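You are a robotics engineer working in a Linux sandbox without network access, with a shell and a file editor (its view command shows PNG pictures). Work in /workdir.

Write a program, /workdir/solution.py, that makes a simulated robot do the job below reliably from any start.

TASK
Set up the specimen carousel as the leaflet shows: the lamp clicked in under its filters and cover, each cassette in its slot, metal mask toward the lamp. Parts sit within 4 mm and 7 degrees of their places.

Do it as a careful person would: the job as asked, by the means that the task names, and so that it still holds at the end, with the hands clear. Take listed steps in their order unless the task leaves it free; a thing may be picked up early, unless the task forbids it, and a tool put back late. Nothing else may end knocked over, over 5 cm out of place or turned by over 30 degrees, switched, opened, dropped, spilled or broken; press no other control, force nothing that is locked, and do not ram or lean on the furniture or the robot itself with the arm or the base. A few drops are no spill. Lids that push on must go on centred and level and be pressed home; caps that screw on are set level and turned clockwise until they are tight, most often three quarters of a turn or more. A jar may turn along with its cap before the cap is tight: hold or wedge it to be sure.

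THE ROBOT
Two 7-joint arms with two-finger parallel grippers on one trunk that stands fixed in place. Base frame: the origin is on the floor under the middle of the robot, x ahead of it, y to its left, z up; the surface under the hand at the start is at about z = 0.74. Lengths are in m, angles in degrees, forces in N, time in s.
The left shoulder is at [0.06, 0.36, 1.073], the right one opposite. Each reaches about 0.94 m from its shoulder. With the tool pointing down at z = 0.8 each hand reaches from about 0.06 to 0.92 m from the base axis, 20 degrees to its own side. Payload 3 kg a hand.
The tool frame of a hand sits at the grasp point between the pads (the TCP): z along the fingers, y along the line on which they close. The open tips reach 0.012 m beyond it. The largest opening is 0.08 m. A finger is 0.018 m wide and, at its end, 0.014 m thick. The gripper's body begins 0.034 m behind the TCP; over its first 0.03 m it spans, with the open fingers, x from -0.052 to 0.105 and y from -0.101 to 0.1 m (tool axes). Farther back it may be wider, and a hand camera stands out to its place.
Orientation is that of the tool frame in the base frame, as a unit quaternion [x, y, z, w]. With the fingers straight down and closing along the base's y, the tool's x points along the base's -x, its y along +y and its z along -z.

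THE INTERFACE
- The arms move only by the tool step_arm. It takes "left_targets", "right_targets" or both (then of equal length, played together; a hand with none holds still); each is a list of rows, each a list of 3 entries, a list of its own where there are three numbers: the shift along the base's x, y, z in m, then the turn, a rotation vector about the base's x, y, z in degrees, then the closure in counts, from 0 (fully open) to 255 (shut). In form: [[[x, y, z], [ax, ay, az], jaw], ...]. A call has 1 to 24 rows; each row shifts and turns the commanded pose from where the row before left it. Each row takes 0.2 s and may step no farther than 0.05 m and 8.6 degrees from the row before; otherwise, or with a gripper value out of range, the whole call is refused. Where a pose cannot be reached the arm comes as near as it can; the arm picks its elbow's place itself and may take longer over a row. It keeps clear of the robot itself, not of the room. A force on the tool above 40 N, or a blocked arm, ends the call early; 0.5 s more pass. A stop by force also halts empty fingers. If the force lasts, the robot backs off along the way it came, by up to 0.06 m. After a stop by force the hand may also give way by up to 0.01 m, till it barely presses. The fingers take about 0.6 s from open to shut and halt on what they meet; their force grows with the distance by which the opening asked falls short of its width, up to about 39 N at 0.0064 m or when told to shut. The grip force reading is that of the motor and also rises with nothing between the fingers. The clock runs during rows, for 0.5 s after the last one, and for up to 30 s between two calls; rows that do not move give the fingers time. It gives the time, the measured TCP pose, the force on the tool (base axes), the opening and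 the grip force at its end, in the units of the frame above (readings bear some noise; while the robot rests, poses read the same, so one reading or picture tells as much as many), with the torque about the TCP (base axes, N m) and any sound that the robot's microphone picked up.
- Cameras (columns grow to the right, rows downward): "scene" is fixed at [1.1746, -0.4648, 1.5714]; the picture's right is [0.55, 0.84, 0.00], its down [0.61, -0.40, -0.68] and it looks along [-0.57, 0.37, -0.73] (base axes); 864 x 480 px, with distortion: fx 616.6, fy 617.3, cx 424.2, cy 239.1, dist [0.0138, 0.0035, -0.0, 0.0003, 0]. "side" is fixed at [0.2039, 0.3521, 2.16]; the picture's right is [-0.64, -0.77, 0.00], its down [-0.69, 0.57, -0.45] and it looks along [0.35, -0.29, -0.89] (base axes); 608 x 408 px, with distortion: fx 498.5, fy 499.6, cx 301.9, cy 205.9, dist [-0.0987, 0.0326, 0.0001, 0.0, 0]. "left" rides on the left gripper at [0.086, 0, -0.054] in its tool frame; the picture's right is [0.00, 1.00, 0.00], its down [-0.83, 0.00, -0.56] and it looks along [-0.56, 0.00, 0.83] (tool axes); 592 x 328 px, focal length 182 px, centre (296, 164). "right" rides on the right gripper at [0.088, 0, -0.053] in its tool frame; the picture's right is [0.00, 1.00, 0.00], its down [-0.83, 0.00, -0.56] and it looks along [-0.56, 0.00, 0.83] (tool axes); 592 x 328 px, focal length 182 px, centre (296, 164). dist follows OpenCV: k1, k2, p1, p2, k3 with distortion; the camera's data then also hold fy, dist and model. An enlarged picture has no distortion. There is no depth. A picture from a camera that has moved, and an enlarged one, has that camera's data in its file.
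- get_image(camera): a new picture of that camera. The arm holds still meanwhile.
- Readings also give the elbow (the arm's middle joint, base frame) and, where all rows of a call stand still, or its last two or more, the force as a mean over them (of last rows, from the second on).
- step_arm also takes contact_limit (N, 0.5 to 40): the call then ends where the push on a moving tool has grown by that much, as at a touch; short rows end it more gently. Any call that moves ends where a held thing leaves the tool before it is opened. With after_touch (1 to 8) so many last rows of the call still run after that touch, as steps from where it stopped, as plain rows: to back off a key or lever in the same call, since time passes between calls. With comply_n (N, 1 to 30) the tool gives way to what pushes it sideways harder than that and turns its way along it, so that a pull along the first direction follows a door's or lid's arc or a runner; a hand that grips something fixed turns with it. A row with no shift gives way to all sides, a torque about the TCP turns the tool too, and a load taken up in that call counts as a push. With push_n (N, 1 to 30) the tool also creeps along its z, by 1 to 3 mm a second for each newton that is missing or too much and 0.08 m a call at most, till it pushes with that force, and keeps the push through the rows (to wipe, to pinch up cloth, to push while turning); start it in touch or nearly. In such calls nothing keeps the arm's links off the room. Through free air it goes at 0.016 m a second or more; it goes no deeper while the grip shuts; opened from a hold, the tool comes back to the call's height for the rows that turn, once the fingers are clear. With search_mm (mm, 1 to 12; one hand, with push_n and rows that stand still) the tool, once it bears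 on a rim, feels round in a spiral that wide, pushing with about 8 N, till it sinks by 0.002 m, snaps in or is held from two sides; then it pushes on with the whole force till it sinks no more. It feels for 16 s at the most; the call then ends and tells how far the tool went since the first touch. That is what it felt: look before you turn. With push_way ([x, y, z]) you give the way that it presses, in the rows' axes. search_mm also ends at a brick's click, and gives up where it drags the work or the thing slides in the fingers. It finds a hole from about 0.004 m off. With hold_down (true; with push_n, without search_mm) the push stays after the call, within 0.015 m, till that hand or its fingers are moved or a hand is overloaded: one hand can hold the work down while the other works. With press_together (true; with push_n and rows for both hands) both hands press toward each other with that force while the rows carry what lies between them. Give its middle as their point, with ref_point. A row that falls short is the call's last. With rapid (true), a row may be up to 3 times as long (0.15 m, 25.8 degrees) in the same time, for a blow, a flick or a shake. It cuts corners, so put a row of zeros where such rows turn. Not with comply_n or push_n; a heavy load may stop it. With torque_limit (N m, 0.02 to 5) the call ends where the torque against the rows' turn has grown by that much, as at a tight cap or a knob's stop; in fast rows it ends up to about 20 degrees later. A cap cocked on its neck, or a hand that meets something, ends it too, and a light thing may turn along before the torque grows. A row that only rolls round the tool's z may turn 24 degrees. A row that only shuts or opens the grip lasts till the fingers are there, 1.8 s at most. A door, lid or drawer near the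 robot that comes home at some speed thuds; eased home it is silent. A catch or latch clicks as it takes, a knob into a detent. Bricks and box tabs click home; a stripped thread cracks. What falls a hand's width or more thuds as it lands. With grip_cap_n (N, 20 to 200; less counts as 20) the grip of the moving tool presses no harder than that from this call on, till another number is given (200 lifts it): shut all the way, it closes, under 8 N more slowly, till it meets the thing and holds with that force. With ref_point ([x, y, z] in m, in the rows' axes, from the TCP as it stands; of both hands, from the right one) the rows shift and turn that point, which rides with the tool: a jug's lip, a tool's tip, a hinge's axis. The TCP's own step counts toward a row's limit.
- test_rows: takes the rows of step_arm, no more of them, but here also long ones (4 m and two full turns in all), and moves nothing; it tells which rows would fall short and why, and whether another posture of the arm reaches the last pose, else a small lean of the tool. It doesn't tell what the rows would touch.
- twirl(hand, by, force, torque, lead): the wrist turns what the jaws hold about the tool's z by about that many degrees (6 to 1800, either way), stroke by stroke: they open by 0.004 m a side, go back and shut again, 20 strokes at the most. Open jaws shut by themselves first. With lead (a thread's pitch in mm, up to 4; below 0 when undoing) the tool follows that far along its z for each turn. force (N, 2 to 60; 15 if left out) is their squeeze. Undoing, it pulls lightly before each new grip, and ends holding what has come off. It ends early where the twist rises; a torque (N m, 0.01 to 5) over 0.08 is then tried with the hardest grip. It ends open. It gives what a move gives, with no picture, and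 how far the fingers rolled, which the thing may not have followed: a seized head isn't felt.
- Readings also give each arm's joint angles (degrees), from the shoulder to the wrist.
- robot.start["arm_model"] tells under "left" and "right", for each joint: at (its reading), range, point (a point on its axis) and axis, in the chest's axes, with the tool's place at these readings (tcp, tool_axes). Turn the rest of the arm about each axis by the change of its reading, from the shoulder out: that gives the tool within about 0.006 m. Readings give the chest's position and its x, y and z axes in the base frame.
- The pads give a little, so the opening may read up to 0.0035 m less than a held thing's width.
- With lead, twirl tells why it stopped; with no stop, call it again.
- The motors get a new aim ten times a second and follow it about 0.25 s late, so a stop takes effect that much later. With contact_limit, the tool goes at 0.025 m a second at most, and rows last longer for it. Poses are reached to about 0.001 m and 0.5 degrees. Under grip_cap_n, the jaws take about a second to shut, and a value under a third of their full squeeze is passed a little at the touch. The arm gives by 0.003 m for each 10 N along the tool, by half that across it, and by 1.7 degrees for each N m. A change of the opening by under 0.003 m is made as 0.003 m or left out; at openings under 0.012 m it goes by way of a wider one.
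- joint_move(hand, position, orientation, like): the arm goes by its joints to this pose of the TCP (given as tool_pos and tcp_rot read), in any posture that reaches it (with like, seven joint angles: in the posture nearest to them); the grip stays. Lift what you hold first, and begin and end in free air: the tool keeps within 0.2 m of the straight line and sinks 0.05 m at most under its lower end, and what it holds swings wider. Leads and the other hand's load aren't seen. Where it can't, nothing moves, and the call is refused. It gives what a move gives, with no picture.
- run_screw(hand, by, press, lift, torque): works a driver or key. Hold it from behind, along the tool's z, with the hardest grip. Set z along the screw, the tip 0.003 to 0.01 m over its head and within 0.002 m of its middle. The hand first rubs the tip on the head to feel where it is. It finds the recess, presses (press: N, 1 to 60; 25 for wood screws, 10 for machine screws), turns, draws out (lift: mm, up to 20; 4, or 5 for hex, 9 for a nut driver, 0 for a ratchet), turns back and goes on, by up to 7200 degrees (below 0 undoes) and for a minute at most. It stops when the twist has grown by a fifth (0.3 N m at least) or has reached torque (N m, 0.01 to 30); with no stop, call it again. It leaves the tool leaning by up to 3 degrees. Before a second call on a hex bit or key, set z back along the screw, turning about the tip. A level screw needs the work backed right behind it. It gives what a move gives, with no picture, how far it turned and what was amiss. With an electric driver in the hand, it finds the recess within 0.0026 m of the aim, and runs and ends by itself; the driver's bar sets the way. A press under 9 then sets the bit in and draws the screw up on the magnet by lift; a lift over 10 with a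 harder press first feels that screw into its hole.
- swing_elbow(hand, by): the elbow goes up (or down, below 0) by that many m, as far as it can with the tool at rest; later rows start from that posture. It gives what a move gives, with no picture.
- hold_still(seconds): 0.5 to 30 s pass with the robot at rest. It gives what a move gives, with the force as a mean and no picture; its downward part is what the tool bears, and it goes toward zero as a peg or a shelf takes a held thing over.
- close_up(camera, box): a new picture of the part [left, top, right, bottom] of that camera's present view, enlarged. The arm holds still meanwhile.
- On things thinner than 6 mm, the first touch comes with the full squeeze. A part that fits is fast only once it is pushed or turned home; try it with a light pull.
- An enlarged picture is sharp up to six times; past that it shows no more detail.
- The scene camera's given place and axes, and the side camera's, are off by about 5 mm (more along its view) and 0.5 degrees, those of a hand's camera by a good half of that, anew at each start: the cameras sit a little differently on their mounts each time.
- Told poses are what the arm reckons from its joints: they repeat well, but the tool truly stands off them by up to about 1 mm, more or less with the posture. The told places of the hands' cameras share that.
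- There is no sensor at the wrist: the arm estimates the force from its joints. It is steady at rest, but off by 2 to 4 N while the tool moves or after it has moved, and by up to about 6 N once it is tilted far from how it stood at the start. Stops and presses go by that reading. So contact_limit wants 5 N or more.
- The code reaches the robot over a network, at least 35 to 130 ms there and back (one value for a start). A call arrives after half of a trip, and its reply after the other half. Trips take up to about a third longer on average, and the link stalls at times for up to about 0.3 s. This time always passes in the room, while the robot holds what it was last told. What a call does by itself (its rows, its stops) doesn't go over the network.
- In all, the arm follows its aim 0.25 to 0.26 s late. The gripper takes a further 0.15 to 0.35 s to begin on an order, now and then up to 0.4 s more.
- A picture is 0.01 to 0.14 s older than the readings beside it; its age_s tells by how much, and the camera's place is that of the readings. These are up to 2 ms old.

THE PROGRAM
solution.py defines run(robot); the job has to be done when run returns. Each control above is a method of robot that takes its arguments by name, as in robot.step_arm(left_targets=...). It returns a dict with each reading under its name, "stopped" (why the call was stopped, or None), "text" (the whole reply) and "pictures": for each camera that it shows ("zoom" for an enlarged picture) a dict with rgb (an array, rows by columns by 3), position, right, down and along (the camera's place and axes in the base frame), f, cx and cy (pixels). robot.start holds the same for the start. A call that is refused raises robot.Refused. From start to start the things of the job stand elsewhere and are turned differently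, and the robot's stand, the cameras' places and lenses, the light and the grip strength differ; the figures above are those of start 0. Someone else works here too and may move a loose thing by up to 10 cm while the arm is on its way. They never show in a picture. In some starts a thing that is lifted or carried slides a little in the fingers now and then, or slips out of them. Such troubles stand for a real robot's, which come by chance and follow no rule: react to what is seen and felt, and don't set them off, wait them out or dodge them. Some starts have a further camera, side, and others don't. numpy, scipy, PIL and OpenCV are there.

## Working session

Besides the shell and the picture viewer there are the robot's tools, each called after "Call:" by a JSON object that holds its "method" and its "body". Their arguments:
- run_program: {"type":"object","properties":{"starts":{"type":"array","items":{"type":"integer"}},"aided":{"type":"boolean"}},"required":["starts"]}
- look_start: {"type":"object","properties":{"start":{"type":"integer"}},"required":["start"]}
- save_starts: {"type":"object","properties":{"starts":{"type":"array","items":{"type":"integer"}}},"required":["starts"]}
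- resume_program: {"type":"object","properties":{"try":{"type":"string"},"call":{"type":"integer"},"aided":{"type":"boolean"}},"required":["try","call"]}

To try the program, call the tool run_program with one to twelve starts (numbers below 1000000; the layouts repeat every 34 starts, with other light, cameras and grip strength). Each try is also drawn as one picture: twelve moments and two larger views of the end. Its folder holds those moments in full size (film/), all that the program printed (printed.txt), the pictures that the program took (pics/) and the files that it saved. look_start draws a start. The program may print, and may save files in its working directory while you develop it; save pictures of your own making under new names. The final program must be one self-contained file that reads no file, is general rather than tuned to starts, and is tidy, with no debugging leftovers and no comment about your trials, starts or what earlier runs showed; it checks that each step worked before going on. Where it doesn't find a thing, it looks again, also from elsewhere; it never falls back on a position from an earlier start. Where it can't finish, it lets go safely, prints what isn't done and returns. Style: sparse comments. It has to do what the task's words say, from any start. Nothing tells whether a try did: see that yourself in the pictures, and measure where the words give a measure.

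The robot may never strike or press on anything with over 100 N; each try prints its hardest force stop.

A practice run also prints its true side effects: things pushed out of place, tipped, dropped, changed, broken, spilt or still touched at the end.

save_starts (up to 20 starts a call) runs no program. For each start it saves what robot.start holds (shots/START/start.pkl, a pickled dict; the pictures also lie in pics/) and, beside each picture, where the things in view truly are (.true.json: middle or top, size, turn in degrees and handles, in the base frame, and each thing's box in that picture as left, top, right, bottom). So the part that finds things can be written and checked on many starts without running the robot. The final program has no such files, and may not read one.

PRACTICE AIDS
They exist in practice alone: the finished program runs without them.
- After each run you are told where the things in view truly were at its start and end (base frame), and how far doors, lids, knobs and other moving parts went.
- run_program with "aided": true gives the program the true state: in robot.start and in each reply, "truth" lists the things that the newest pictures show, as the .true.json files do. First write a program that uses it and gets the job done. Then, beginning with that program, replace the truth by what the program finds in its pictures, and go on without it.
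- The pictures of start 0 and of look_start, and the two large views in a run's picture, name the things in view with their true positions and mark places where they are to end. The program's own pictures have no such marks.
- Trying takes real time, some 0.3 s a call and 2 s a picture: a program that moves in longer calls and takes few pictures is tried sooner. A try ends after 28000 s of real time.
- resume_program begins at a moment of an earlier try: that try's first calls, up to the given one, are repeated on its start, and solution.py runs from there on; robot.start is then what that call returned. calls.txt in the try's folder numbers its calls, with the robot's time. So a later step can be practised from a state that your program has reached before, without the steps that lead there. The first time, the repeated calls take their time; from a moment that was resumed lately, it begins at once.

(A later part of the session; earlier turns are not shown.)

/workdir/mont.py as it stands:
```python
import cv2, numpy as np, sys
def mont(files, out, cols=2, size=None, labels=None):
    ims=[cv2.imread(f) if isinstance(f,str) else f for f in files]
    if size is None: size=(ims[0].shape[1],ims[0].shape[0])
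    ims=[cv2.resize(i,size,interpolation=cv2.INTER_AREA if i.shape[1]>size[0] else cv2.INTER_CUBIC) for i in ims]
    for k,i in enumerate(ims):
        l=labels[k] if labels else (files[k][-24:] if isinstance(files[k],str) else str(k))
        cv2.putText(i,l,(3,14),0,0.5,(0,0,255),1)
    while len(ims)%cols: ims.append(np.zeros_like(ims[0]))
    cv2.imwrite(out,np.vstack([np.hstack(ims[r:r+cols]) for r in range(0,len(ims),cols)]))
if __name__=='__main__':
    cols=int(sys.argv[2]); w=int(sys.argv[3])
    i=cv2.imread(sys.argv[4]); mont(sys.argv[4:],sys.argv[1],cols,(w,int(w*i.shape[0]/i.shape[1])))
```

Call:
{"method": "run_program", "body": {"starts": [10], "aided": true}}

```text
start 10: the program ran to its end; ended at 1 s after 8 calls; force stops 0; side effects: none; picture: runs/003_start10/film.png
truly, at the start (base frame, m): specimen carousel middle [0.725, -0.005, 0.769], turned -90.0 degrees; panel cassette middle [0.766, -0.279, 0.76], turned 6.0 degrees; swatch cassette middle [0.673, -0.218, 0.758], turned 109.0 degrees; swatch cassette middle [0.758, -0.154, 0.755], turned 54.0 degrees; swatch cassette middle [0.82, -0.338, 0.802], turned -90.0 degrees; swatch cassette middle [0.593, -0.172, 0.754], turned -47.0 degrees; swatch cassette middle [0.849, -0.235, 0.754], turned -176.0 degrees; swatch cassette middle [0.878, -0.345, 0.753], turned 155.0 degrees; swatch cassette middle [0.8, -0.299, 0.759], turned 89.0 degrees; swatch cassette middle [0.593, -0.313, 0.754], turned -41.0 degrees; narrow filter middle [0.638, 0.124, 0.787], turned 108.0 degrees; wide filter middle [0.66, 0.305, 0.801], turned -90.0 degrees; lamp cover middle [0.739, 0.233, 0.759], turned 26.0 degrees; xenon lamp middle [0.765, 0.305, 0.791], turned -90.0 degrees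; parts tray middle [0.735, 0.25, 0.749], turned -90.0 degrees; parts tray middle [0.735, -0.26, 0.75], turned -90.0 degrees
truly, at the end (base frame, m): specimen carousel middle [0.725, -0.005, 0.769], turned -90.0 degrees; panel cassette middle [0.766, -0.279, 0.76], turned 6.0 degrees; swatch cassette middle [0.673, -0.218, 0.758], turned 109.0 degrees; swatch cassette middle [0.758, -0.154, 0.755], turned 54.0 degrees; swatch cassette middle [0.82, -0.338, 0.802], turned -90.0 degrees; swatch cassette middle [0.593, -0.172, 0.754], turned -47.0 degrees; swatch cassette middle [0.849, -0.235, 0.754], turned -176.0 degrees; swatch cassette middle [0.878, -0.345, 0.753], turned 155.0 degrees; swatch cassette middle [0.8, -0.299, 0.759], turned 89.0 degrees; swatch cassette middle [0.593, -0.313, 0.754], turned -41.0 degrees; narrow filter middle [0.638, 0.124, 0.787], turned 108.0 degrees; wide filter middle [0.66, 0.305, 0.801], turned -90.0 degrees; lamp cover middle [0.739, 0.233, 0.759], turned 26.0 degrees; xenon lamp middle [0.765, 0.305, 0.791], turned -90.0 degrees; parts tray middle [0.735, 0.25, 0.749], turned -90.0 degrees; parts tray middle [0.735, -0.26, 0.75], turned -90.0 degrees
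ay([-0.8827, -0.4699,  0.    ]), 'down': array([-0.2757,  0.5179, -0.8098]), 'along': array([ 0.3805, -0.7148, -0.5867]), 'f': 2206.6, 'cx': 1503.4, 'cy': 236.9, 'age_s': 0.079, 'rgb': (480, 864, 3)} dict_keys(['stopped', 'text', '3.44 times; it has an f, cx and cy of its own', 'truth', 'pictures'])
leaf_b {'position': array([0.3258, 0.7833, 1.4445]), 'right': array([-0.8827, -0.4699,  0.    ]), 'down': array([-0.2757,  0.5179, -0.8098]), 'along': array([ 0.3805, -0.7148, -0.5867]), 'f': 2202.8, 'cx': 1149.0, 'cy': 408.2, 'age_s': 0.07, 'rgb': (480, 864, 3)} dict_keys(['stopped', 'text', '3.43 times; it has an f, cx and cy of its own', 'truth', 'pictures'])
leaf_c {'position': array([0.3258, 0.7833, 1.4445]), 'right': array([-0.8827, -0.4699,  0.    ]), 'down': array([-0.2757,  0.5179, -0.8098]), 'along': array([ 0.3805, -0.7148, -0.5867]), 'f': 2205.4, 'cx': 1388.5, 'cy': -105.9, 'age_s': 0.097, 'rgb': (480, 864, 3)} dict_keys(['stopped', 'text', '3.44 times; it has an f, cx and cy of its own', 'truth', 'pictures'])
leaf_d {'position': array([0.3258, 0.7833, 1.4445]), 'right': array([-0.8827, -0.4699,  0.    ]), 'down': array([-0.2757,  0.5179, -0.8098]), 'along': array([ 0.3805, -0.7148, -0.5867]), 'f': 2371.7, 'cx': 1019.9, 'cy': 181.3, 'age_s': 0.068, 'rgb': (480, 864, 3)} dict_keys(['stopped', 'text', '3.70 times; it has an f, cx and cy of its own', 'truth', 'pictures'])
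car {'position': array([0.3258, 0.7833, 1.4445]), 'right': array([-0.8827, -0.4699,  0.    ]), 'down': array([-0.2757,  0.5179, -0.8098]), 'along': array([ 0.3805, -0.7148, -0.5867]), 'f': 3080.3, 'cx': 356.1, 'cy': 187.7, 'age_s': 0.095, 'rgb': (480, 864, 3)} dict_keys(['stopped', 'text', '4.80 times; it has an f, cx and cy of its own', 'truth', 'pictures'])
parts {'position': array([0.3258, 0.7833, 1.4445]), 'right': array([-0.8827, -0.4699,  0.    ]), 'down': array([-0.2757,  0.5179, -0.8098]), 'along': array([ 0.3805, -0.7148, -0.5867]), 'f': 2205.4, 'cx': 704.1, 'cy': -174.8, 'age_s': 0.086, 'rgb': (480, 864, 3)} dict_keys(['stopped', 'text', '3.44 times; it has an f, cx and cy of its own', 'truth', 'pictures'])
l {'position': array([0.5875, 0.1741, 1.0473]), 'right': array([4.e-04, 1.e+00, 4.e-04]), 'down': array([ 8.255e-01, -6.000e-04,  5.644e-01]), 'along': array([ 5.644e-01,  1.000e-04, -8.255e-01]), 'f': 398.2, 'cx': 287.3, 'cy': 249.3, 'age_s': 0.036, 'rgb': (328, 592, 3)} dict_keys(['stopped', 'text', '2.19 times; it has an f, cx and cy of its own', 'truth', 'pictures'])
```

```bash
cd /workdir; ls -R runs | head -50; head -c 7000 runs/003_start10/printed.txt; python3 mont.py v/a.png 2 864 runs/003_start10/leaf_{a,b,c,d}.png runs/003_start10/{car,parts}.png
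```

```text
runs:
003_start10

runs/003_start10:
calls.txt
car.png
film
film.png
l.png
leaf_a.png
leaf_all.png
leaf_b.png
leaf_c.png
leaf_d.png
parts.png
pics
printed.txt
solution.py

runs/003_start10/film:
00_0s.png
01_0s.png
02_0s.png
03_0s.png
04_0s.png
05_0s.png
06_1s.png
07_1s.png
08_1s.png
09_1s.png
10_1s.png
11_1s.png

runs/003_start10/pics:
000_left.json
000_left.png
000_right.json
000_right.png
000_scene.json
000_scene.png
000_side.json
000_side.png
001_zoom.json
001_zoom.png
002_zoom.json
002_zoom.png
003_zoom.json
003_zoom.png
004_zoom.json
004_zoom.png
['stopped', 'text', 'time', 'left_tool_pos', 'left_tcp_rot', 'left_ft_force', 'left_moment', 'left_opening', 'left_grasp_force', 'left_joint angles', 'left_elbow', 'right_tool_pos', 'right_tcp_rot', 'right_ft_force', 'right_moment', 'right_opening', 'right_grasp_force', 'right_joint angles', 'right_elbow', 'chest position', 'chest axes', 'truth', 'pictures', 'arm_model']
[{"name": "specimen carousel", "centre": [0.725, -0.005, 0.769], "size": [0.188, 0.191, 0.058], "yaw": -90.0, "tilt": 0, "foot_top_z": [0.74, 0.798]}, {"name": "panel cassette", "centre": [0.766, -0.279, 0.76], "size": [0.038, 0.012, 0.112], "yaw": 6.0, "tilt": 79, "foot_top_z": [0.741, 0.779]}, {"name": "swatch cassette", "centre": [0.673, -0.218, 0.758], "size": [0.038, 0.012, 0.112], "yaw": 109.0, "tilt": 93, "foot_top_z": [0.743, 0.773]}, {"name": "swatch cassette", "centre": [0.758, -0.154, 0.755], "size": [0.038, 0.012, 0.112], "yaw": 54.0, "tilt": 92, "foot_top_z": [0.744, 0.766]}, {"name": "swatch cassette", "centre": [0.82, -0.338, 0.802], "size": [0.038, 0.012, 0.112], "yaw": -90.0, "tilt": 3, "foot_top_z": [0.745, 0.859]}, {"name": "swatch cassette", "centre": [0.593, -0.172, 0.754], "size": [0.038, 0.012, 0.112], "yaw": -47.0, "tilt":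 96, "foot_top_z": [0.739, 0.77]}, {"name": "swatch cassette", "centre": [0.849, -0.235, 0.754], "size": [0.038, 0.012, 0.112], "yaw": -176.0, "tilt": 90, "foot_top_z": [0.744, 0.764]}, {"name": "swatch cassette", "centre": [0.878, -0.345, 0.753], "size": [0.038, 0.012, 0.112], "yaw": 155.0, "tilt": 94, "foot_top_z": [0.738, 0.768]}, {"name": "swatch cassette", "centre": [0.8, -0.299, 0.759], "size": [0.038, 0.012, 0.112], "yaw": 89.0, "tilt": 82, "foot_top_z": [0.741, 0.777]}, {"name": "swatch cassette", "centre": [0.593, -0.313, 0.754], "size": [0.038, 0.012, 0.112], "yaw": -41.0, "tilt": 96, "foot_top_z": [0.739, 0.769]}, {"name": "narrow filter", "centre": [0.638, 0.124, 0.787], "size": [0.032, 0.032, 0.095], "yaw": 108.0, "tilt": 0, "foot_top_z": [0.74, 0.835]}, {"name": "wide filter", "centre": [0.66, 0.305, 0.801], "size": [0.05, 0.05, 0.113], "yaw": -90.0, "tilt": 0, "foot_top_z": [0.745, 0.858]}, {"name": "lamp cover", "centre": [0.739, 0.233, 0.759], "size": [0.054, 0.054, 0.028], "yaw": 26.0, "tilt": 0, "foot_top_z": [0.745, 0.773]}, {"name": "xenon lamp", "centre": [0.765, 0.305, 0.791], "size": [0.018, 0.018, 0.092], "yaw": -90.0, "tilt": 0, "foot_top_z": [0.745, 0.837]}, {"name": "parts tray", "centre": [0.735, 0.25, 0.749], "size": [0.22, 0.26, 0.019], "yaw": -90.0, "tilt": 0, "foot_top_z": [0.74, 0.759]}, {"name": "parts tray", "centre": [0.735, -0.26, 0.75], "size": [0.24, 0.26, 0.02], "yaw": -90.0, "tilt": 0, "foot_top_z": [0.74, 0.76]}]
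['Refused', 'start']
leaf_all {'position': array([0.3258, 0.7833, 1.4445]), 'right': array([-0.8827, -0.4699,  0.    ]), 'down': array([-0.2757,  0.5179, -0.8098]), 'along': array([ 0.3805, -0.7148, -0.5867]), 'f': 907.7, 'cx': 618.4, 'cy': 196.3, 'age_s': 0.052, 'rgb': (480, 864, 3)} dict_keys(['stopped', 'text', '1.42 times; it has an f, cx and cy of its own', 'truth', 'pictures'])
1.42 times; it has an f, cx and cy of its own
leaf_a {'position': array([0.3258, 0.7833, 1.4445]), 'right': array([-0.8827, -0.4699,  0.    ]), 'down': array([-0.2757,  0.5179, -0.8098]), 'along': array([ 0.3805, -0.7148, -0.5867]), 'f': 2206.6, 'cx': 1503.4, 'cy': 236.9, 'age_s': 0.079, 'rgb': (480, 864, 3)} dict_keys(['stopped', 'text', '3.44 times; it has an f, cx and cy of its own', 'truth', 'pictures'])
leaf_b {'position': array([0.3258, 0.7833, 1.4445]), 'right': array([-0.8827, -0.4699,  0.    ]), 'down': array([-0.2757,  0.5179, -0.8098]), 'along': array([ 0.3805, -0.7148, -0.5867]), 'f': 2202.8, 'cx': 1149.0, 'cy': 408.2, 'age_s': 0.07, 'rgb': (480, 864, 3)} dict_keys(['stopped', 'text', '3.43 times; it has an f, cx and cy of its own', 'truth', 'pictures'])
leaf_c {'position': array([0.3258, 0.7833, 1.4445]), 'right': array([-0.8827, -0.4699,  0.    ]), 'down': array([-0.2757,  0.5179, -0.8098]), 'along': array([ 0.3805, -0.7148, -0.5867]), 'f': 2205.4, 'cx': 1388.5, 'cy': -105.9, 'age_s': 0.097, 'rgb': (480, 864, 3)} dict_keys(['stopped', 'text', '3.44 times; it has an f, cx and cy of its own', 'truth', 'pictures'])
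leaf_d {'position': array([0.3258, 0.7833, 1.4445]), 'right': array([-0.8827, -0.4699,  0.    ]), 'down': array([-0.2757,  0.5179, -0.8098]), 'along': array([ 0.3805, -0.7148, -0.5867]), 'f': 2371.7, 'cx': 1019.9, 'cy': 181.3, 'age_s': 0.068, 'rgb': (480, 864, 3)} dict_keys(['stopped', 'text', '3.70 times; it has an f, cx and cy of its own', 'truth', 'pictures'])
car {'position': array([0.3258, 0.7833, 1.4445]), 'right': array([-0.8827, -0.4699,  0.    ]), 'down': array([-0.2757,  0.5179, -0.8098]), 'along': array([ 0.3805, -0.7148, -0.5867]), 'f': 3080.3, 'cx': 356.1, 'cy': 187.7, 'age_s': 0.095, 'rgb': (480, 864, 3)} dict_keys(['stopped', 'text', '4.80 times; it has an f, cx and cy of its own', 'truth', 'pictures'])
parts {'position': array([0.3258, 0.7833, 1.4445]), 'right': array([-0.8827, -0.4699,  0.    ]), 'down': array([-0.2757,  0.5179, -0.8098]), 'along': array([ 0.3805, -0.7148, -0.5867]), 'f': 2205.4, 'cx': 704.1, 'cy': -174.8, 'age_s': 0.086, 'rgb': (480, 864, 3)} dict_keys(['stopped', 'text', '3.44 times; it has an f, cx and cy of its own', 'truth', 'pictures'])
l {'position': array([0.5875, 0.1741, 1.0473]), 'right': array([4.e-04, 1.e+00, 4.e-04]), 'down': array([ 8.255e-01, -6.000e-04,  5.644e-01]), 'along': array([ 5.644e-01,  1.000e-04, -8.255e-01]), 'f': 398.2, 'cx': 287.3, 'cy': 249.3, 'age_s': 0.036, 'rgb': (328, 592, 3)} dict_keys(['stopped', 'text', '2.19 times; it has an f, cx and cy of its own', 'truth', 'pictures'])
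```

View /workdir/v/a.png

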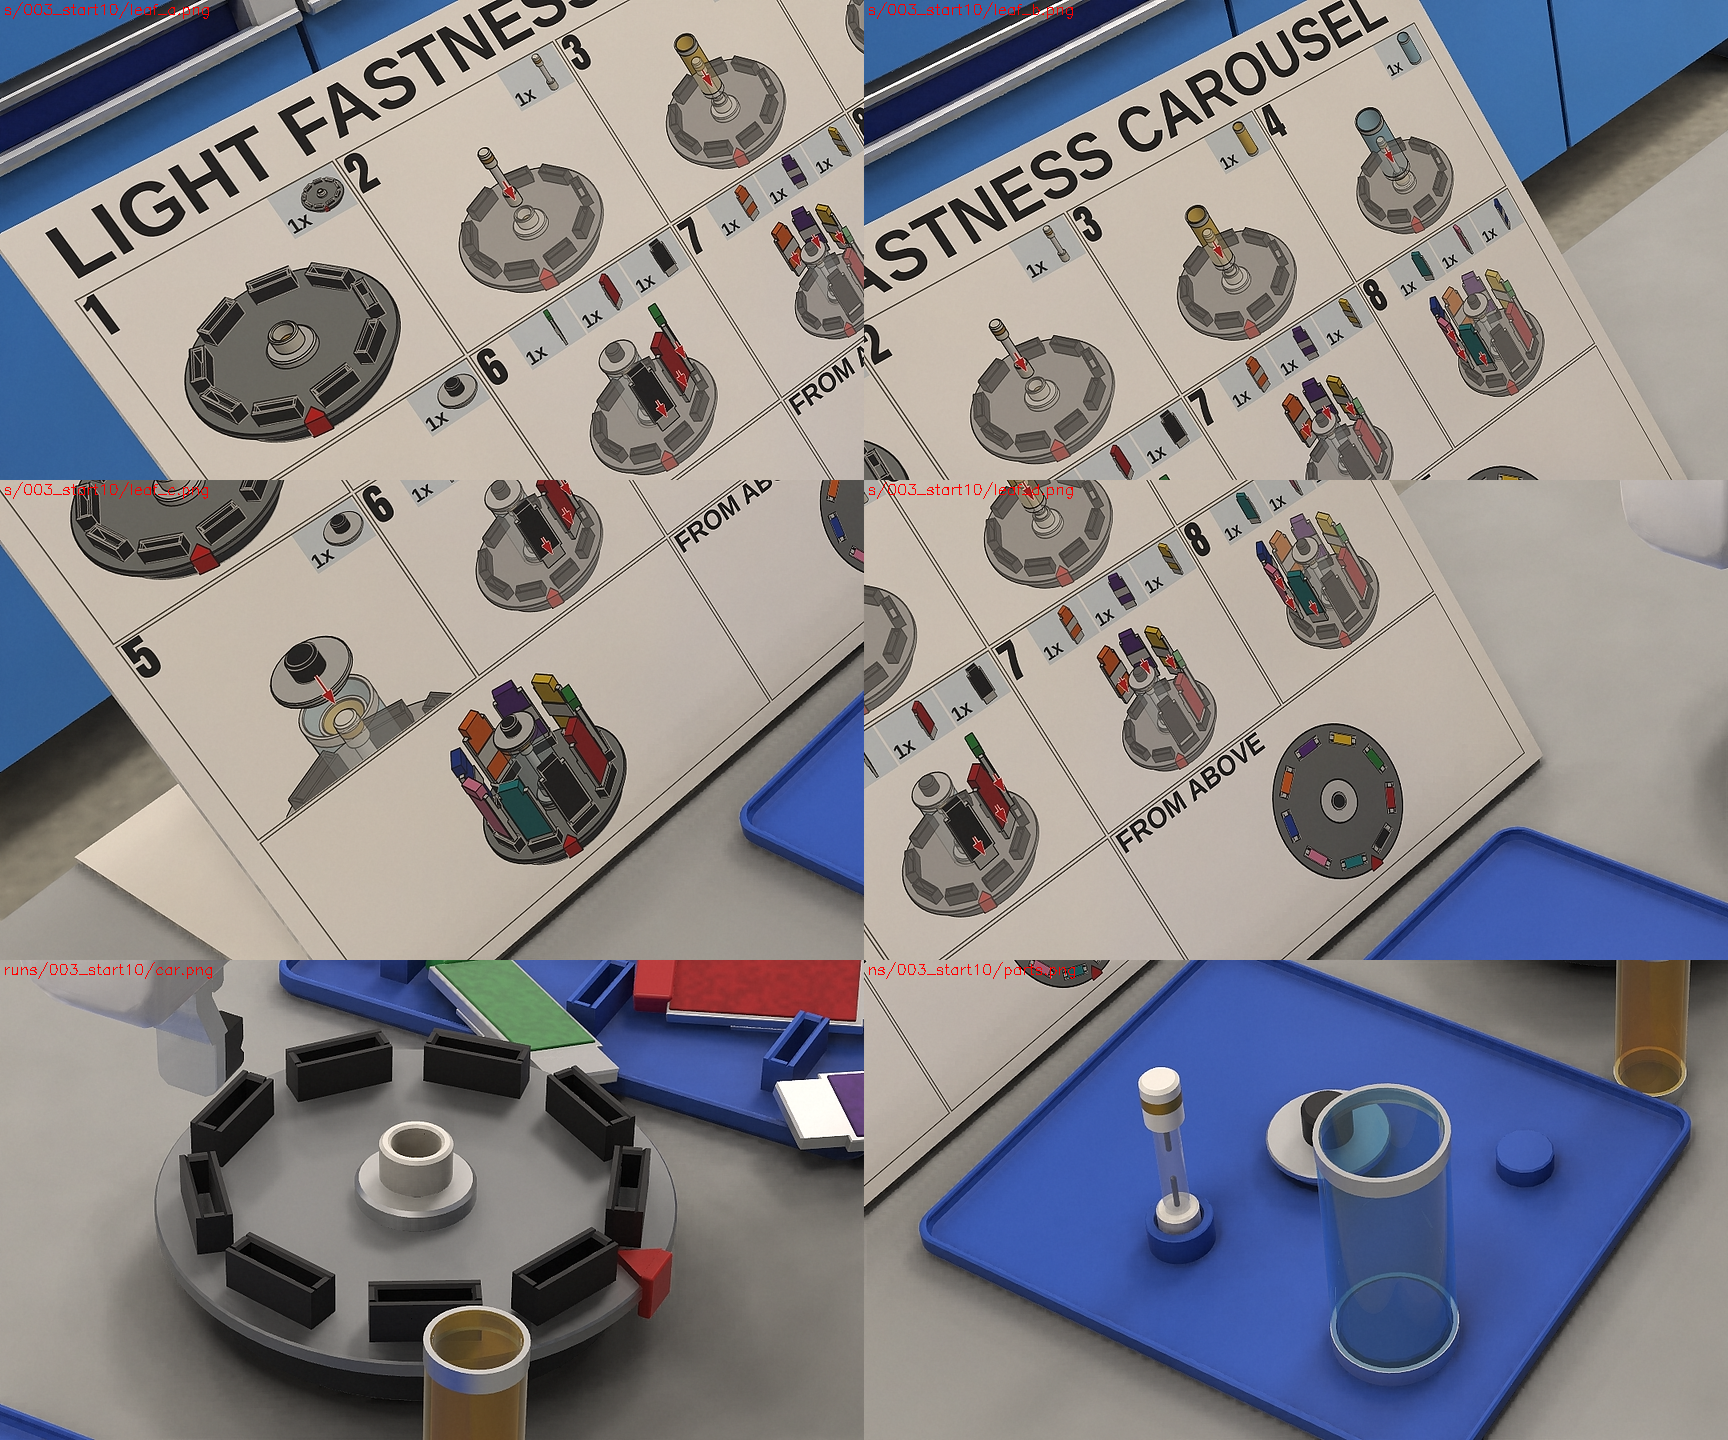

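```bash
cd /workdir
cat > solution.py <<'E'
import numpy as np, cv2, json, time, pickle, os
from scipy.spatial.transform import Rotation as Rot
def run(robot):
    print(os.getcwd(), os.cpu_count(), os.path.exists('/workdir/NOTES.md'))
    S=dict(robot.start)
    T=S['truth']
    pics=[]
    def pose(h): return np.array(S[h+'_tool_pos']), Rot.from_quat(S[h+'_tcp_rot'])
    def go(h,p,R,jaw=0):
        t=time.time()
        p0,R0=pose(h)
        d=np.array(p)-p0; w=(R*R0.inv()).as_rotvec(degrees=True)
        n=int(np.ceil(max(np.linalg.norm(d)/0.045,np.linalg.norm(w)/8,1)))
        r=robot.step_arm(**{h+'_targets':[[list(d/n),list(w/n),jaw]]*n})
        S.update(r)
        p1,R1=pose(h)
        print('go',h,n,np.round(p1-p,4),np.round((R*R1.inv()).as_rotvec(degrees=True),2),r['stopped'],r['time'],list(r.get('pictures',{})),'real',round(time.time()-t,2))
        return r
    def cu(cam,X,half,name):
        t=time.time()
        if cam in('left','right'):
            p,R=pose(cam); M=R.as_matrix()
            c=p+M@np.array([0.086,0,-0.054]); ri=M@[0,1,0]; dn=M@[-0.83,0,-0.56]; al=M@[-0.56,0,0.83]; f=182;cx=296;cy=164
        else:
            q=robot.start['pictures'][cam]; c=q['position'];ri=q['right'];dn=q['down'];al=q['along'];f=q['f'];cx=q['cx'];cy=q['cy']
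        d=np.array(X)-c; u=cx+f*(d@ri)/(d@al); v=cy+f*(d@dn)/(d@al); r=half*f/(d@al)
        rr=robot.close_up(camera=cam,box=[int(u-r),int(v-r),int(u+r),int(v+r)])
        q=rr['pictures']['zoom']; q['name']=name; q['cam']=cam
        if cam in('left','right'): q['tcp']=S[cam+'_tool_pos'],S[cam+'_tcp_rot']
        pics.append(q); cv2.imwrite(name+'.png',q['rgb'][...,::-1]); print(name,q['f'],'real',round(time.time()-t,2))
    D=Rot.from_quat([0,1,0,0])
    C=np.array(T[0]['centre'])
    def look(h,X,dist,yaw,pitch):
        R=Rot.from_euler('z',yaw,degrees=True)*Rot.from_euler('y',pitch,degrees=True)*D
        cam=np.array(X)-dist*R.apply([-0.3,0,0.954])
        return go(h,cam-R.apply([0.086,0,-0.054]),R)
    r=go('left',[0.45,0.4,1.1],D)
    print(r['text'])
    for i,(yaw,pitch) in enumerate([(0,15),(60,0),(-60,-15),(0,-30)]):
        look('right',C,0.25,yaw,pitch)
        cu('right',C,0.1,'car%d'%i)
        cu('right',C,0.045,'hub%d'%i)
        a=np.radians(T[0]['yaw']-90)
        cu('right',C+0.08*np.array([np.cos(a),np.sin(a),0]),0.045,'slot%d'%i)
    for j in (1,2,3,6):
        X=np.array(T[j]['centre'])
        for i,(yaw,pitch) in enumerate([(0,15),(60,-20),(-60,-25)]):
            look('right',X,0.22,yaw,pitch)
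            cu('right',X,0.05,'cas%d_%d'%(j,i))
    go('right',[0.4,-0.4,1.1],D)
    X=np.array([0.67,0.21,0.79])
    for i,(yaw,pitch) in enumerate([(0,5),(0,-35),(-70,-35)]):
        look('left',X,0.3,yaw,pitch)
        for j in (10,11,12,13):
            try: cu('left',T[j]['centre'],0.06 if j!=12 else 0.03,'part%d_%d'%(j,i))
            except robot.Refused as e: print(e)
    pickle.dump((pics,T),open('pics.pkl','wb'))
E
```

```text
(no output)
```

Call:
{"method": "run_program", "body": {"starts": [12], "aided": true}}

```text
start 12: the program ran to its end; ended at 60 s after 57 calls; force stops 0; side effects: none; picture: runs/004_start12/film.png
truly, at the start (base frame, m): specimen carousel middle [0.674, 0.105, 0.769], turned -89.0 degrees; panel cassette middle [0.56, -0.067, 0.756], turned 165.0 degrees; swatch cassette middle [0.58, -0.251, 0.759], turned -172.0 degrees; swatch cassette middle [0.776, -0.027, 0.752], turned -91.0 degrees; swatch cassette middle [0.856, -0.088, 0.751], turned 87.0 degrees; swatch cassette middle [0.789, -0.197, 0.759], turned -86.0 degrees; swatch cassette middle [0.652, -0.234, 0.753], turned -171.0 degrees; swatch cassette middle [0.733, -0.119, 0.751], turned -13.0 degrees; swatch cassette middle [0.54, -0.181, 0.752], turned -4.0 degrees; swatch cassette middle [0.461, -0.323, 0.746], turned -100.0 degrees; narrow filter middle [0.767, 0.452, 0.792], turned 5.0 degrees; wide filter middle [0.651, 0.412, 0.801], turned 37.0 degrees; lamp cover middle [0.705, 0.335, 0.759], turned -89.0 degrees; xenon lamp middle [0.713, 0.456, 0.791], turned -88.0 degrees; parts tray middle [0.685, 0.4, 0.749], turned -88.0 degrees; parts tray middle [0.685, -0.16, 0.75], turned -90.0 degrees
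truly, at the end (base frame, m): specimen carousel middle [0.674, 0.105, 0.769], turned -89.0 degrees; panel cassette middle [0.56, -0.067, 0.756], turned 165.0 degrees; swatch cassette middle [0.58, -0.251, 0.759], turned -172.0 degrees; swatch cassette middle [0.776, -0.027, 0.752], turned -91.0 degrees; swatch cassette middle [0.856, -0.088, 0.751], turned 87.0 degrees; swatch cassette middle [0.789, -0.197, 0.759], turned -86.0 degrees; swatch cassette middle [0.652, -0.234, 0.753], turned -171.0 degrees; swatch cassette middle [0.733, -0.119, 0.751], turned -13.0 degrees; swatch cassette middle [0.54, -0.181, 0.752], turned -4.0 degrees; swatch cassette middle [0.461, -0.323, 0.746], turned -100.0 degrees; narrow filter middle [0.767, 0.452, 0.792], turned 5.0 degrees; wide filter middle [0.651, 0.412, 0.801], turned 37.0 degrees; lamp cover middle [0.705, 0.335, 0.759], turned -89.0 degrees; xenon lamp middle [0.713, 0.456, 0.791], turned -88.0 degrees; parts tray middle [0.685, 0.4, 0.749], turned -88.0 degrees; leaflet middle [0.944, 0.452, 0.873], turned -88.0 degrees
1.0, 0.0001, -0.0003], [-0.0001, 1.0, 0.0001], [0.0003, -0.0001, 1.0]]
go right 9 [-0.0405 -0.0452  0.0205] [0.01 2.26 0.11] None 4.2 [] real 1.03
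car0 442.4 real 0.42
hub0 979.1 real 0.31
slot0 865.6 real 0.29
go right 8 [ 0.0008 -0.0004  0.0011] [ 0.    0.   -0.26] None 6.6 [] real 0.73
car1 395.5 real 0.59
hub1 878.3 real 0.3
slot1 785.8 real 0.27
go right 16 [-0.0009 -0.0007 -0.0007] [0.07 0.25 0.3 ] None 10.7 [] real 1.36
car2 392.9 real 0.36
hub2 878.3 real 0.3
slot2 765.7 real 0.29
go right 8 [-0.0002  0.0005 -0.0004] [ 0.31  0.13 -0.27] None 13.1 [] real 0.73
car3 392.9 real 0.61
hub3 865.6 real 0.32
slot3 615.7 real 0.3
go right 6 [0.0003 0.0004 0.0003] [-0.11 -0.29  0.01] None 15.2 [] real 0.7
cas1_0 694.5 real 0.34
go right 9 [-0.     -0.0006 -0.0002] [0.06 0.22 0.35] None 17.8 [] real 0.9
cas1_1 694.5 real 0.39
go right 15 [ 0.0009 -0.0004  0.0001] [0.01 0.34 0.05] None 21.4 [] real 1.21
cas1_2 686.5 real 0.6
go right 9 [-0.0002 -0.0002  0.    ] [-0.34  0.05  0.04] None 24.0 [] real 0.9
cas2_0 686.5 real 0.34
go right 9 [0.0002 0.0009 0.0005] [ 0.26  0.51 -0.21] None 26.4 [] real 0.86
cas2_1 686.5 real 0.6
go right 16 [-0.     -0.0006 -0.0014] [-0.47  0.42  0.61] None 30.3 [] real 1.36
cas2_2 686.5 real 0.35
go right 9 [-0.0581 -0.038   0.0021] [ 4.42  7.82 11.59] None 32.8 [] real 0.88
cas3_0 719.6 real 0.56
go right 10 [-0.0003  0.0008  0.0008] [0.13 0.13 0.24] None 35.6 [] real 0.95
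cas3_1 694.5 real 0.35
go right 15 [ 0.001  -0.0009 -0.0003] [-0.13  0.55 -0.  ] None 39.2 [] real 1.19
cas3_2 686.5 real 0.61
go right 9 [-0.0006  0.0002  0.    ] [ 0.07 -0.4  -0.36] None 41.8 [] real 0.86
cas6_0 694.5 real 0.32
go right 9 [-0.      0.0006  0.0008] [0.11 0.4  0.22] None 44.5 [] real 0.84
cas6_1 686.5 real 0.55
go right 15 [ 0.0009 -0.0004 -0.0003] [-0.06  0.31  0.37] None 48.1 [] real 1.16
cas6_2 694.5 real 0.35
go right 9 [0.0003 0.0003 0.0011] [ 0.    0.   -0.34] None 51.3 [] real 0.94
go left 7 [-0.0002  0.0008  0.0005] [-0.11 -0.04  0.  ] None 54.0 [] real 0.99
part10_0 918.8 real 0.32
part11_0 737.3 real 0.28
part12_0 1809.8 real 0.28
part13_0 841.2 real 0.28
go left 6 [-0.0008 -0.0001  0.001 ] [0.11 0.38 0.03] None 56.1 [] real 0.59
part10_1 1029.7 real 0.51
part11_1 728.3 real 0.32
part12_1 1809.8 real 0.47
part13_1 904.9 real 0.28
go left 9 [ 0.0008  0.0007 -0.0006] [-0.06 -0.13  0.14] None 59.7 [] real 1.15
-202 is not a number from 0 to 328
-206 is not a number from 0 to 328
part12_2 1126.9 real 0.41
-308 is not a number from 0 to 328
```

```bash
cd /workdir; ls runs; cat runs/*start12/printed.txt
```

```text
003_start10
004_start12
/workdir/runs/004_start12 2 True
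go left 4 [ 0.     -0.0001 -0.0003] [0.23 0.11 0.  ] None 1.4 [] real 0.46
time: 1.4
left_tool_pos: [0.45, 0.3999, 1.0997]
left_tcp_rot: [0.0, 1.0, -0.002, 0.001]
left_ft_force: [1.4, -0.3, -0.9]
left_moment: [0.1, 0.12, 0.07]
left_opening: 0.08
left_grasp_force: 0.0
left_joint angles: [-0.7, -29.0, -4.7, 143.2, -2.3, 65.6, -3.9]
left_elbow: [-0.021, 0.3659, 1.3891]
right_tool_pos: [0.4888, -0.1725, 1.0763]
right_tcp_rot: [0.001, 1.0, 0.0, 0.0]
right_ft_force: [0.4, 0.5, 0.9]
right_moment: [-0.11, -0.01, 0.04]
right_opening: 0.08
right_grasp_force: 0.1
right_joint angles: [15.7, -14.0, 7.5, 133.1, 2.1, 60.7, 22.0]
right_elbow: [0.06, -0.3491, 1.399]
left joints allow a turn about the tool's z of: [260.0, -180.0]
chest position: [0.0001, -0.0001, 1.0731]
chest axes: [[1.0, 0.0001, -0.0003], [-0.0001, 1.0, 0.0001], [0.0003, -0.0001, 1.0]]
go right 9 [-0.0405 -0.0452  0.0205] [0.01 2.26 0.11] None 4.2 [] real 1.03
car0 442.4 real 0.42
hub0 979.1 real 0.31
slot0 865.6 real 0.29
go right 8 [ 0.0008 -0.0004  0.0011] [ 0.    0.   -0.26] None 6.6 [] real 0.73
car1 395.5 real 0.59
hub1 878.3 real 0.3
slot1 785.8 real 0.27
go right 16 [-0.0009 -0.0007 -0.0007] [0.07 0.25 0.3 ] None 10.7 [] real 1.36
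car2 392.9 real 0.36
hub2 878.3 real 0.3
slot2 765.7 real 0.29
go right 8 [-0.0002  0.0005 -0.0004] [ 0.31  0.13 -0.27] None 13.1 [] real 0.73
car3 392.9 real 0.61
hub3 865.6 real 0.32
slot3 615.7 real 0.3
go right 6 [0.0003 0.0004 0.0003] [-0.11 -0.29  0.01] None 15.2 [] real 0.7
cas1_0 694.5 real 0.34
go right 9 [-0.     -0.0006 -0.0002] [0.06 0.22 0.35] None 17.8 [] real 0.9
cas1_1 694.5 real 0.39
go right 15 [ 0.0009 -0.0004  0.0001] [0.01 0.34 0.05] None 21.4 [] real 1.21
cas1_2 686.5 real 0.6
go right 9 [-0.0002 -0.0002  0.    ] [-0.34  0.05  0.04] None 24.0 [] real 0.9
cas2_0 686.5 real 0.34
go right 9 [0.0002 0.0009 0.0005] [ 0.26  0.51 -0.21] None 26.4 [] real 0.86
cas2_1 686.5 real 0.6
go right 16 [-0.     -0.0006 -0.0014] [-0.47  0.42  0.61] None 30.3 [] real 1.36
cas2_2 686.5 real 0.35
go right 9 [-0.0581 -0.038   0.0021] [ 4.42  7.82 11.59] None 32.8 [] real 0.88
cas3_0 719.6 real 0.56
go right 10 [-0.0003  0.0008  0.0008] [0.13 0.13 0.24] None 35.6 [] real 0.95
cas3_1 694.5 real 0.35
go right 15 [ 0.001  -0.0009 -0.0003] [-0.13  0.55 -0.  ] None 39.2 [] real 1.19
cas3_2 686.5 real 0.61
go right 9 [-0.0006  0.0002  0.    ] [ 0.07 -0.4  -0.36] None 41.8 [] real 0.86
cas6_0 694.5 real 0.32
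go right 9 [-0.      0.0006  0.0008] [0.11 0.4  0.22] None 44.5 [] real 0.84
cas6_1 686.5 real 0.55
go right 15 [ 0.0009 -0.0004 -0.0003] [-0.06  0.31  0.37] None 48.1 [] real 1.16
cas6_2 694.5 real 0.35
go right 9 [0.0003 0.0003 0.0011] [ 0.    0.   -0.34] None 51.3 [] real 0.94
go left 7 [-0.0002  0.0008  0.0005] [-0.11 -0.04  0.  ] None 54.0 [] real 0.99
part10_0 918.8 real 0.32
part11_0 737.3 real 0.28
part12_0 1809.8 real 0.28
part13_0 841.2 real 0.28
go left 6 [-0.0008 -0.0001  0.001 ] [0.11 0.38 0.03] None 56.1 [] real 0.59
part10_1 1029.7 real 0.51
part11_1 728.3 real 0.32
part12_1 1809.8 real 0.47
part13_1 904.9 real 0.28
go left 9 [ 0.0008  0.0007 -0.0006] [-0.06 -0.13  0.14] None 59.7 [] real 1.15
-202 is not a number from 0 to 328
-206 is not a number from 0 to 328
part12_2 1126.9 real 0.41
-308 is not a number from 0 to 328
```

```bash
cd /workdir; R=runs/004_start12; python3 mont.py v/a.png 3 592 $R/car{1,2,3}.png $R/hub{1,2,3}.png $R/slot{0,1,2}.png;  python3 mont.py v/b.png 3 592 $R/cas1_{0,1,2}.png $R/cas2_{0,1,2}.png $R/cas6_{0,1,2}.png $R/part1{0,1,2,3}_1.png $R/part1{2,3}_0.png
```

```text
(no output)
```

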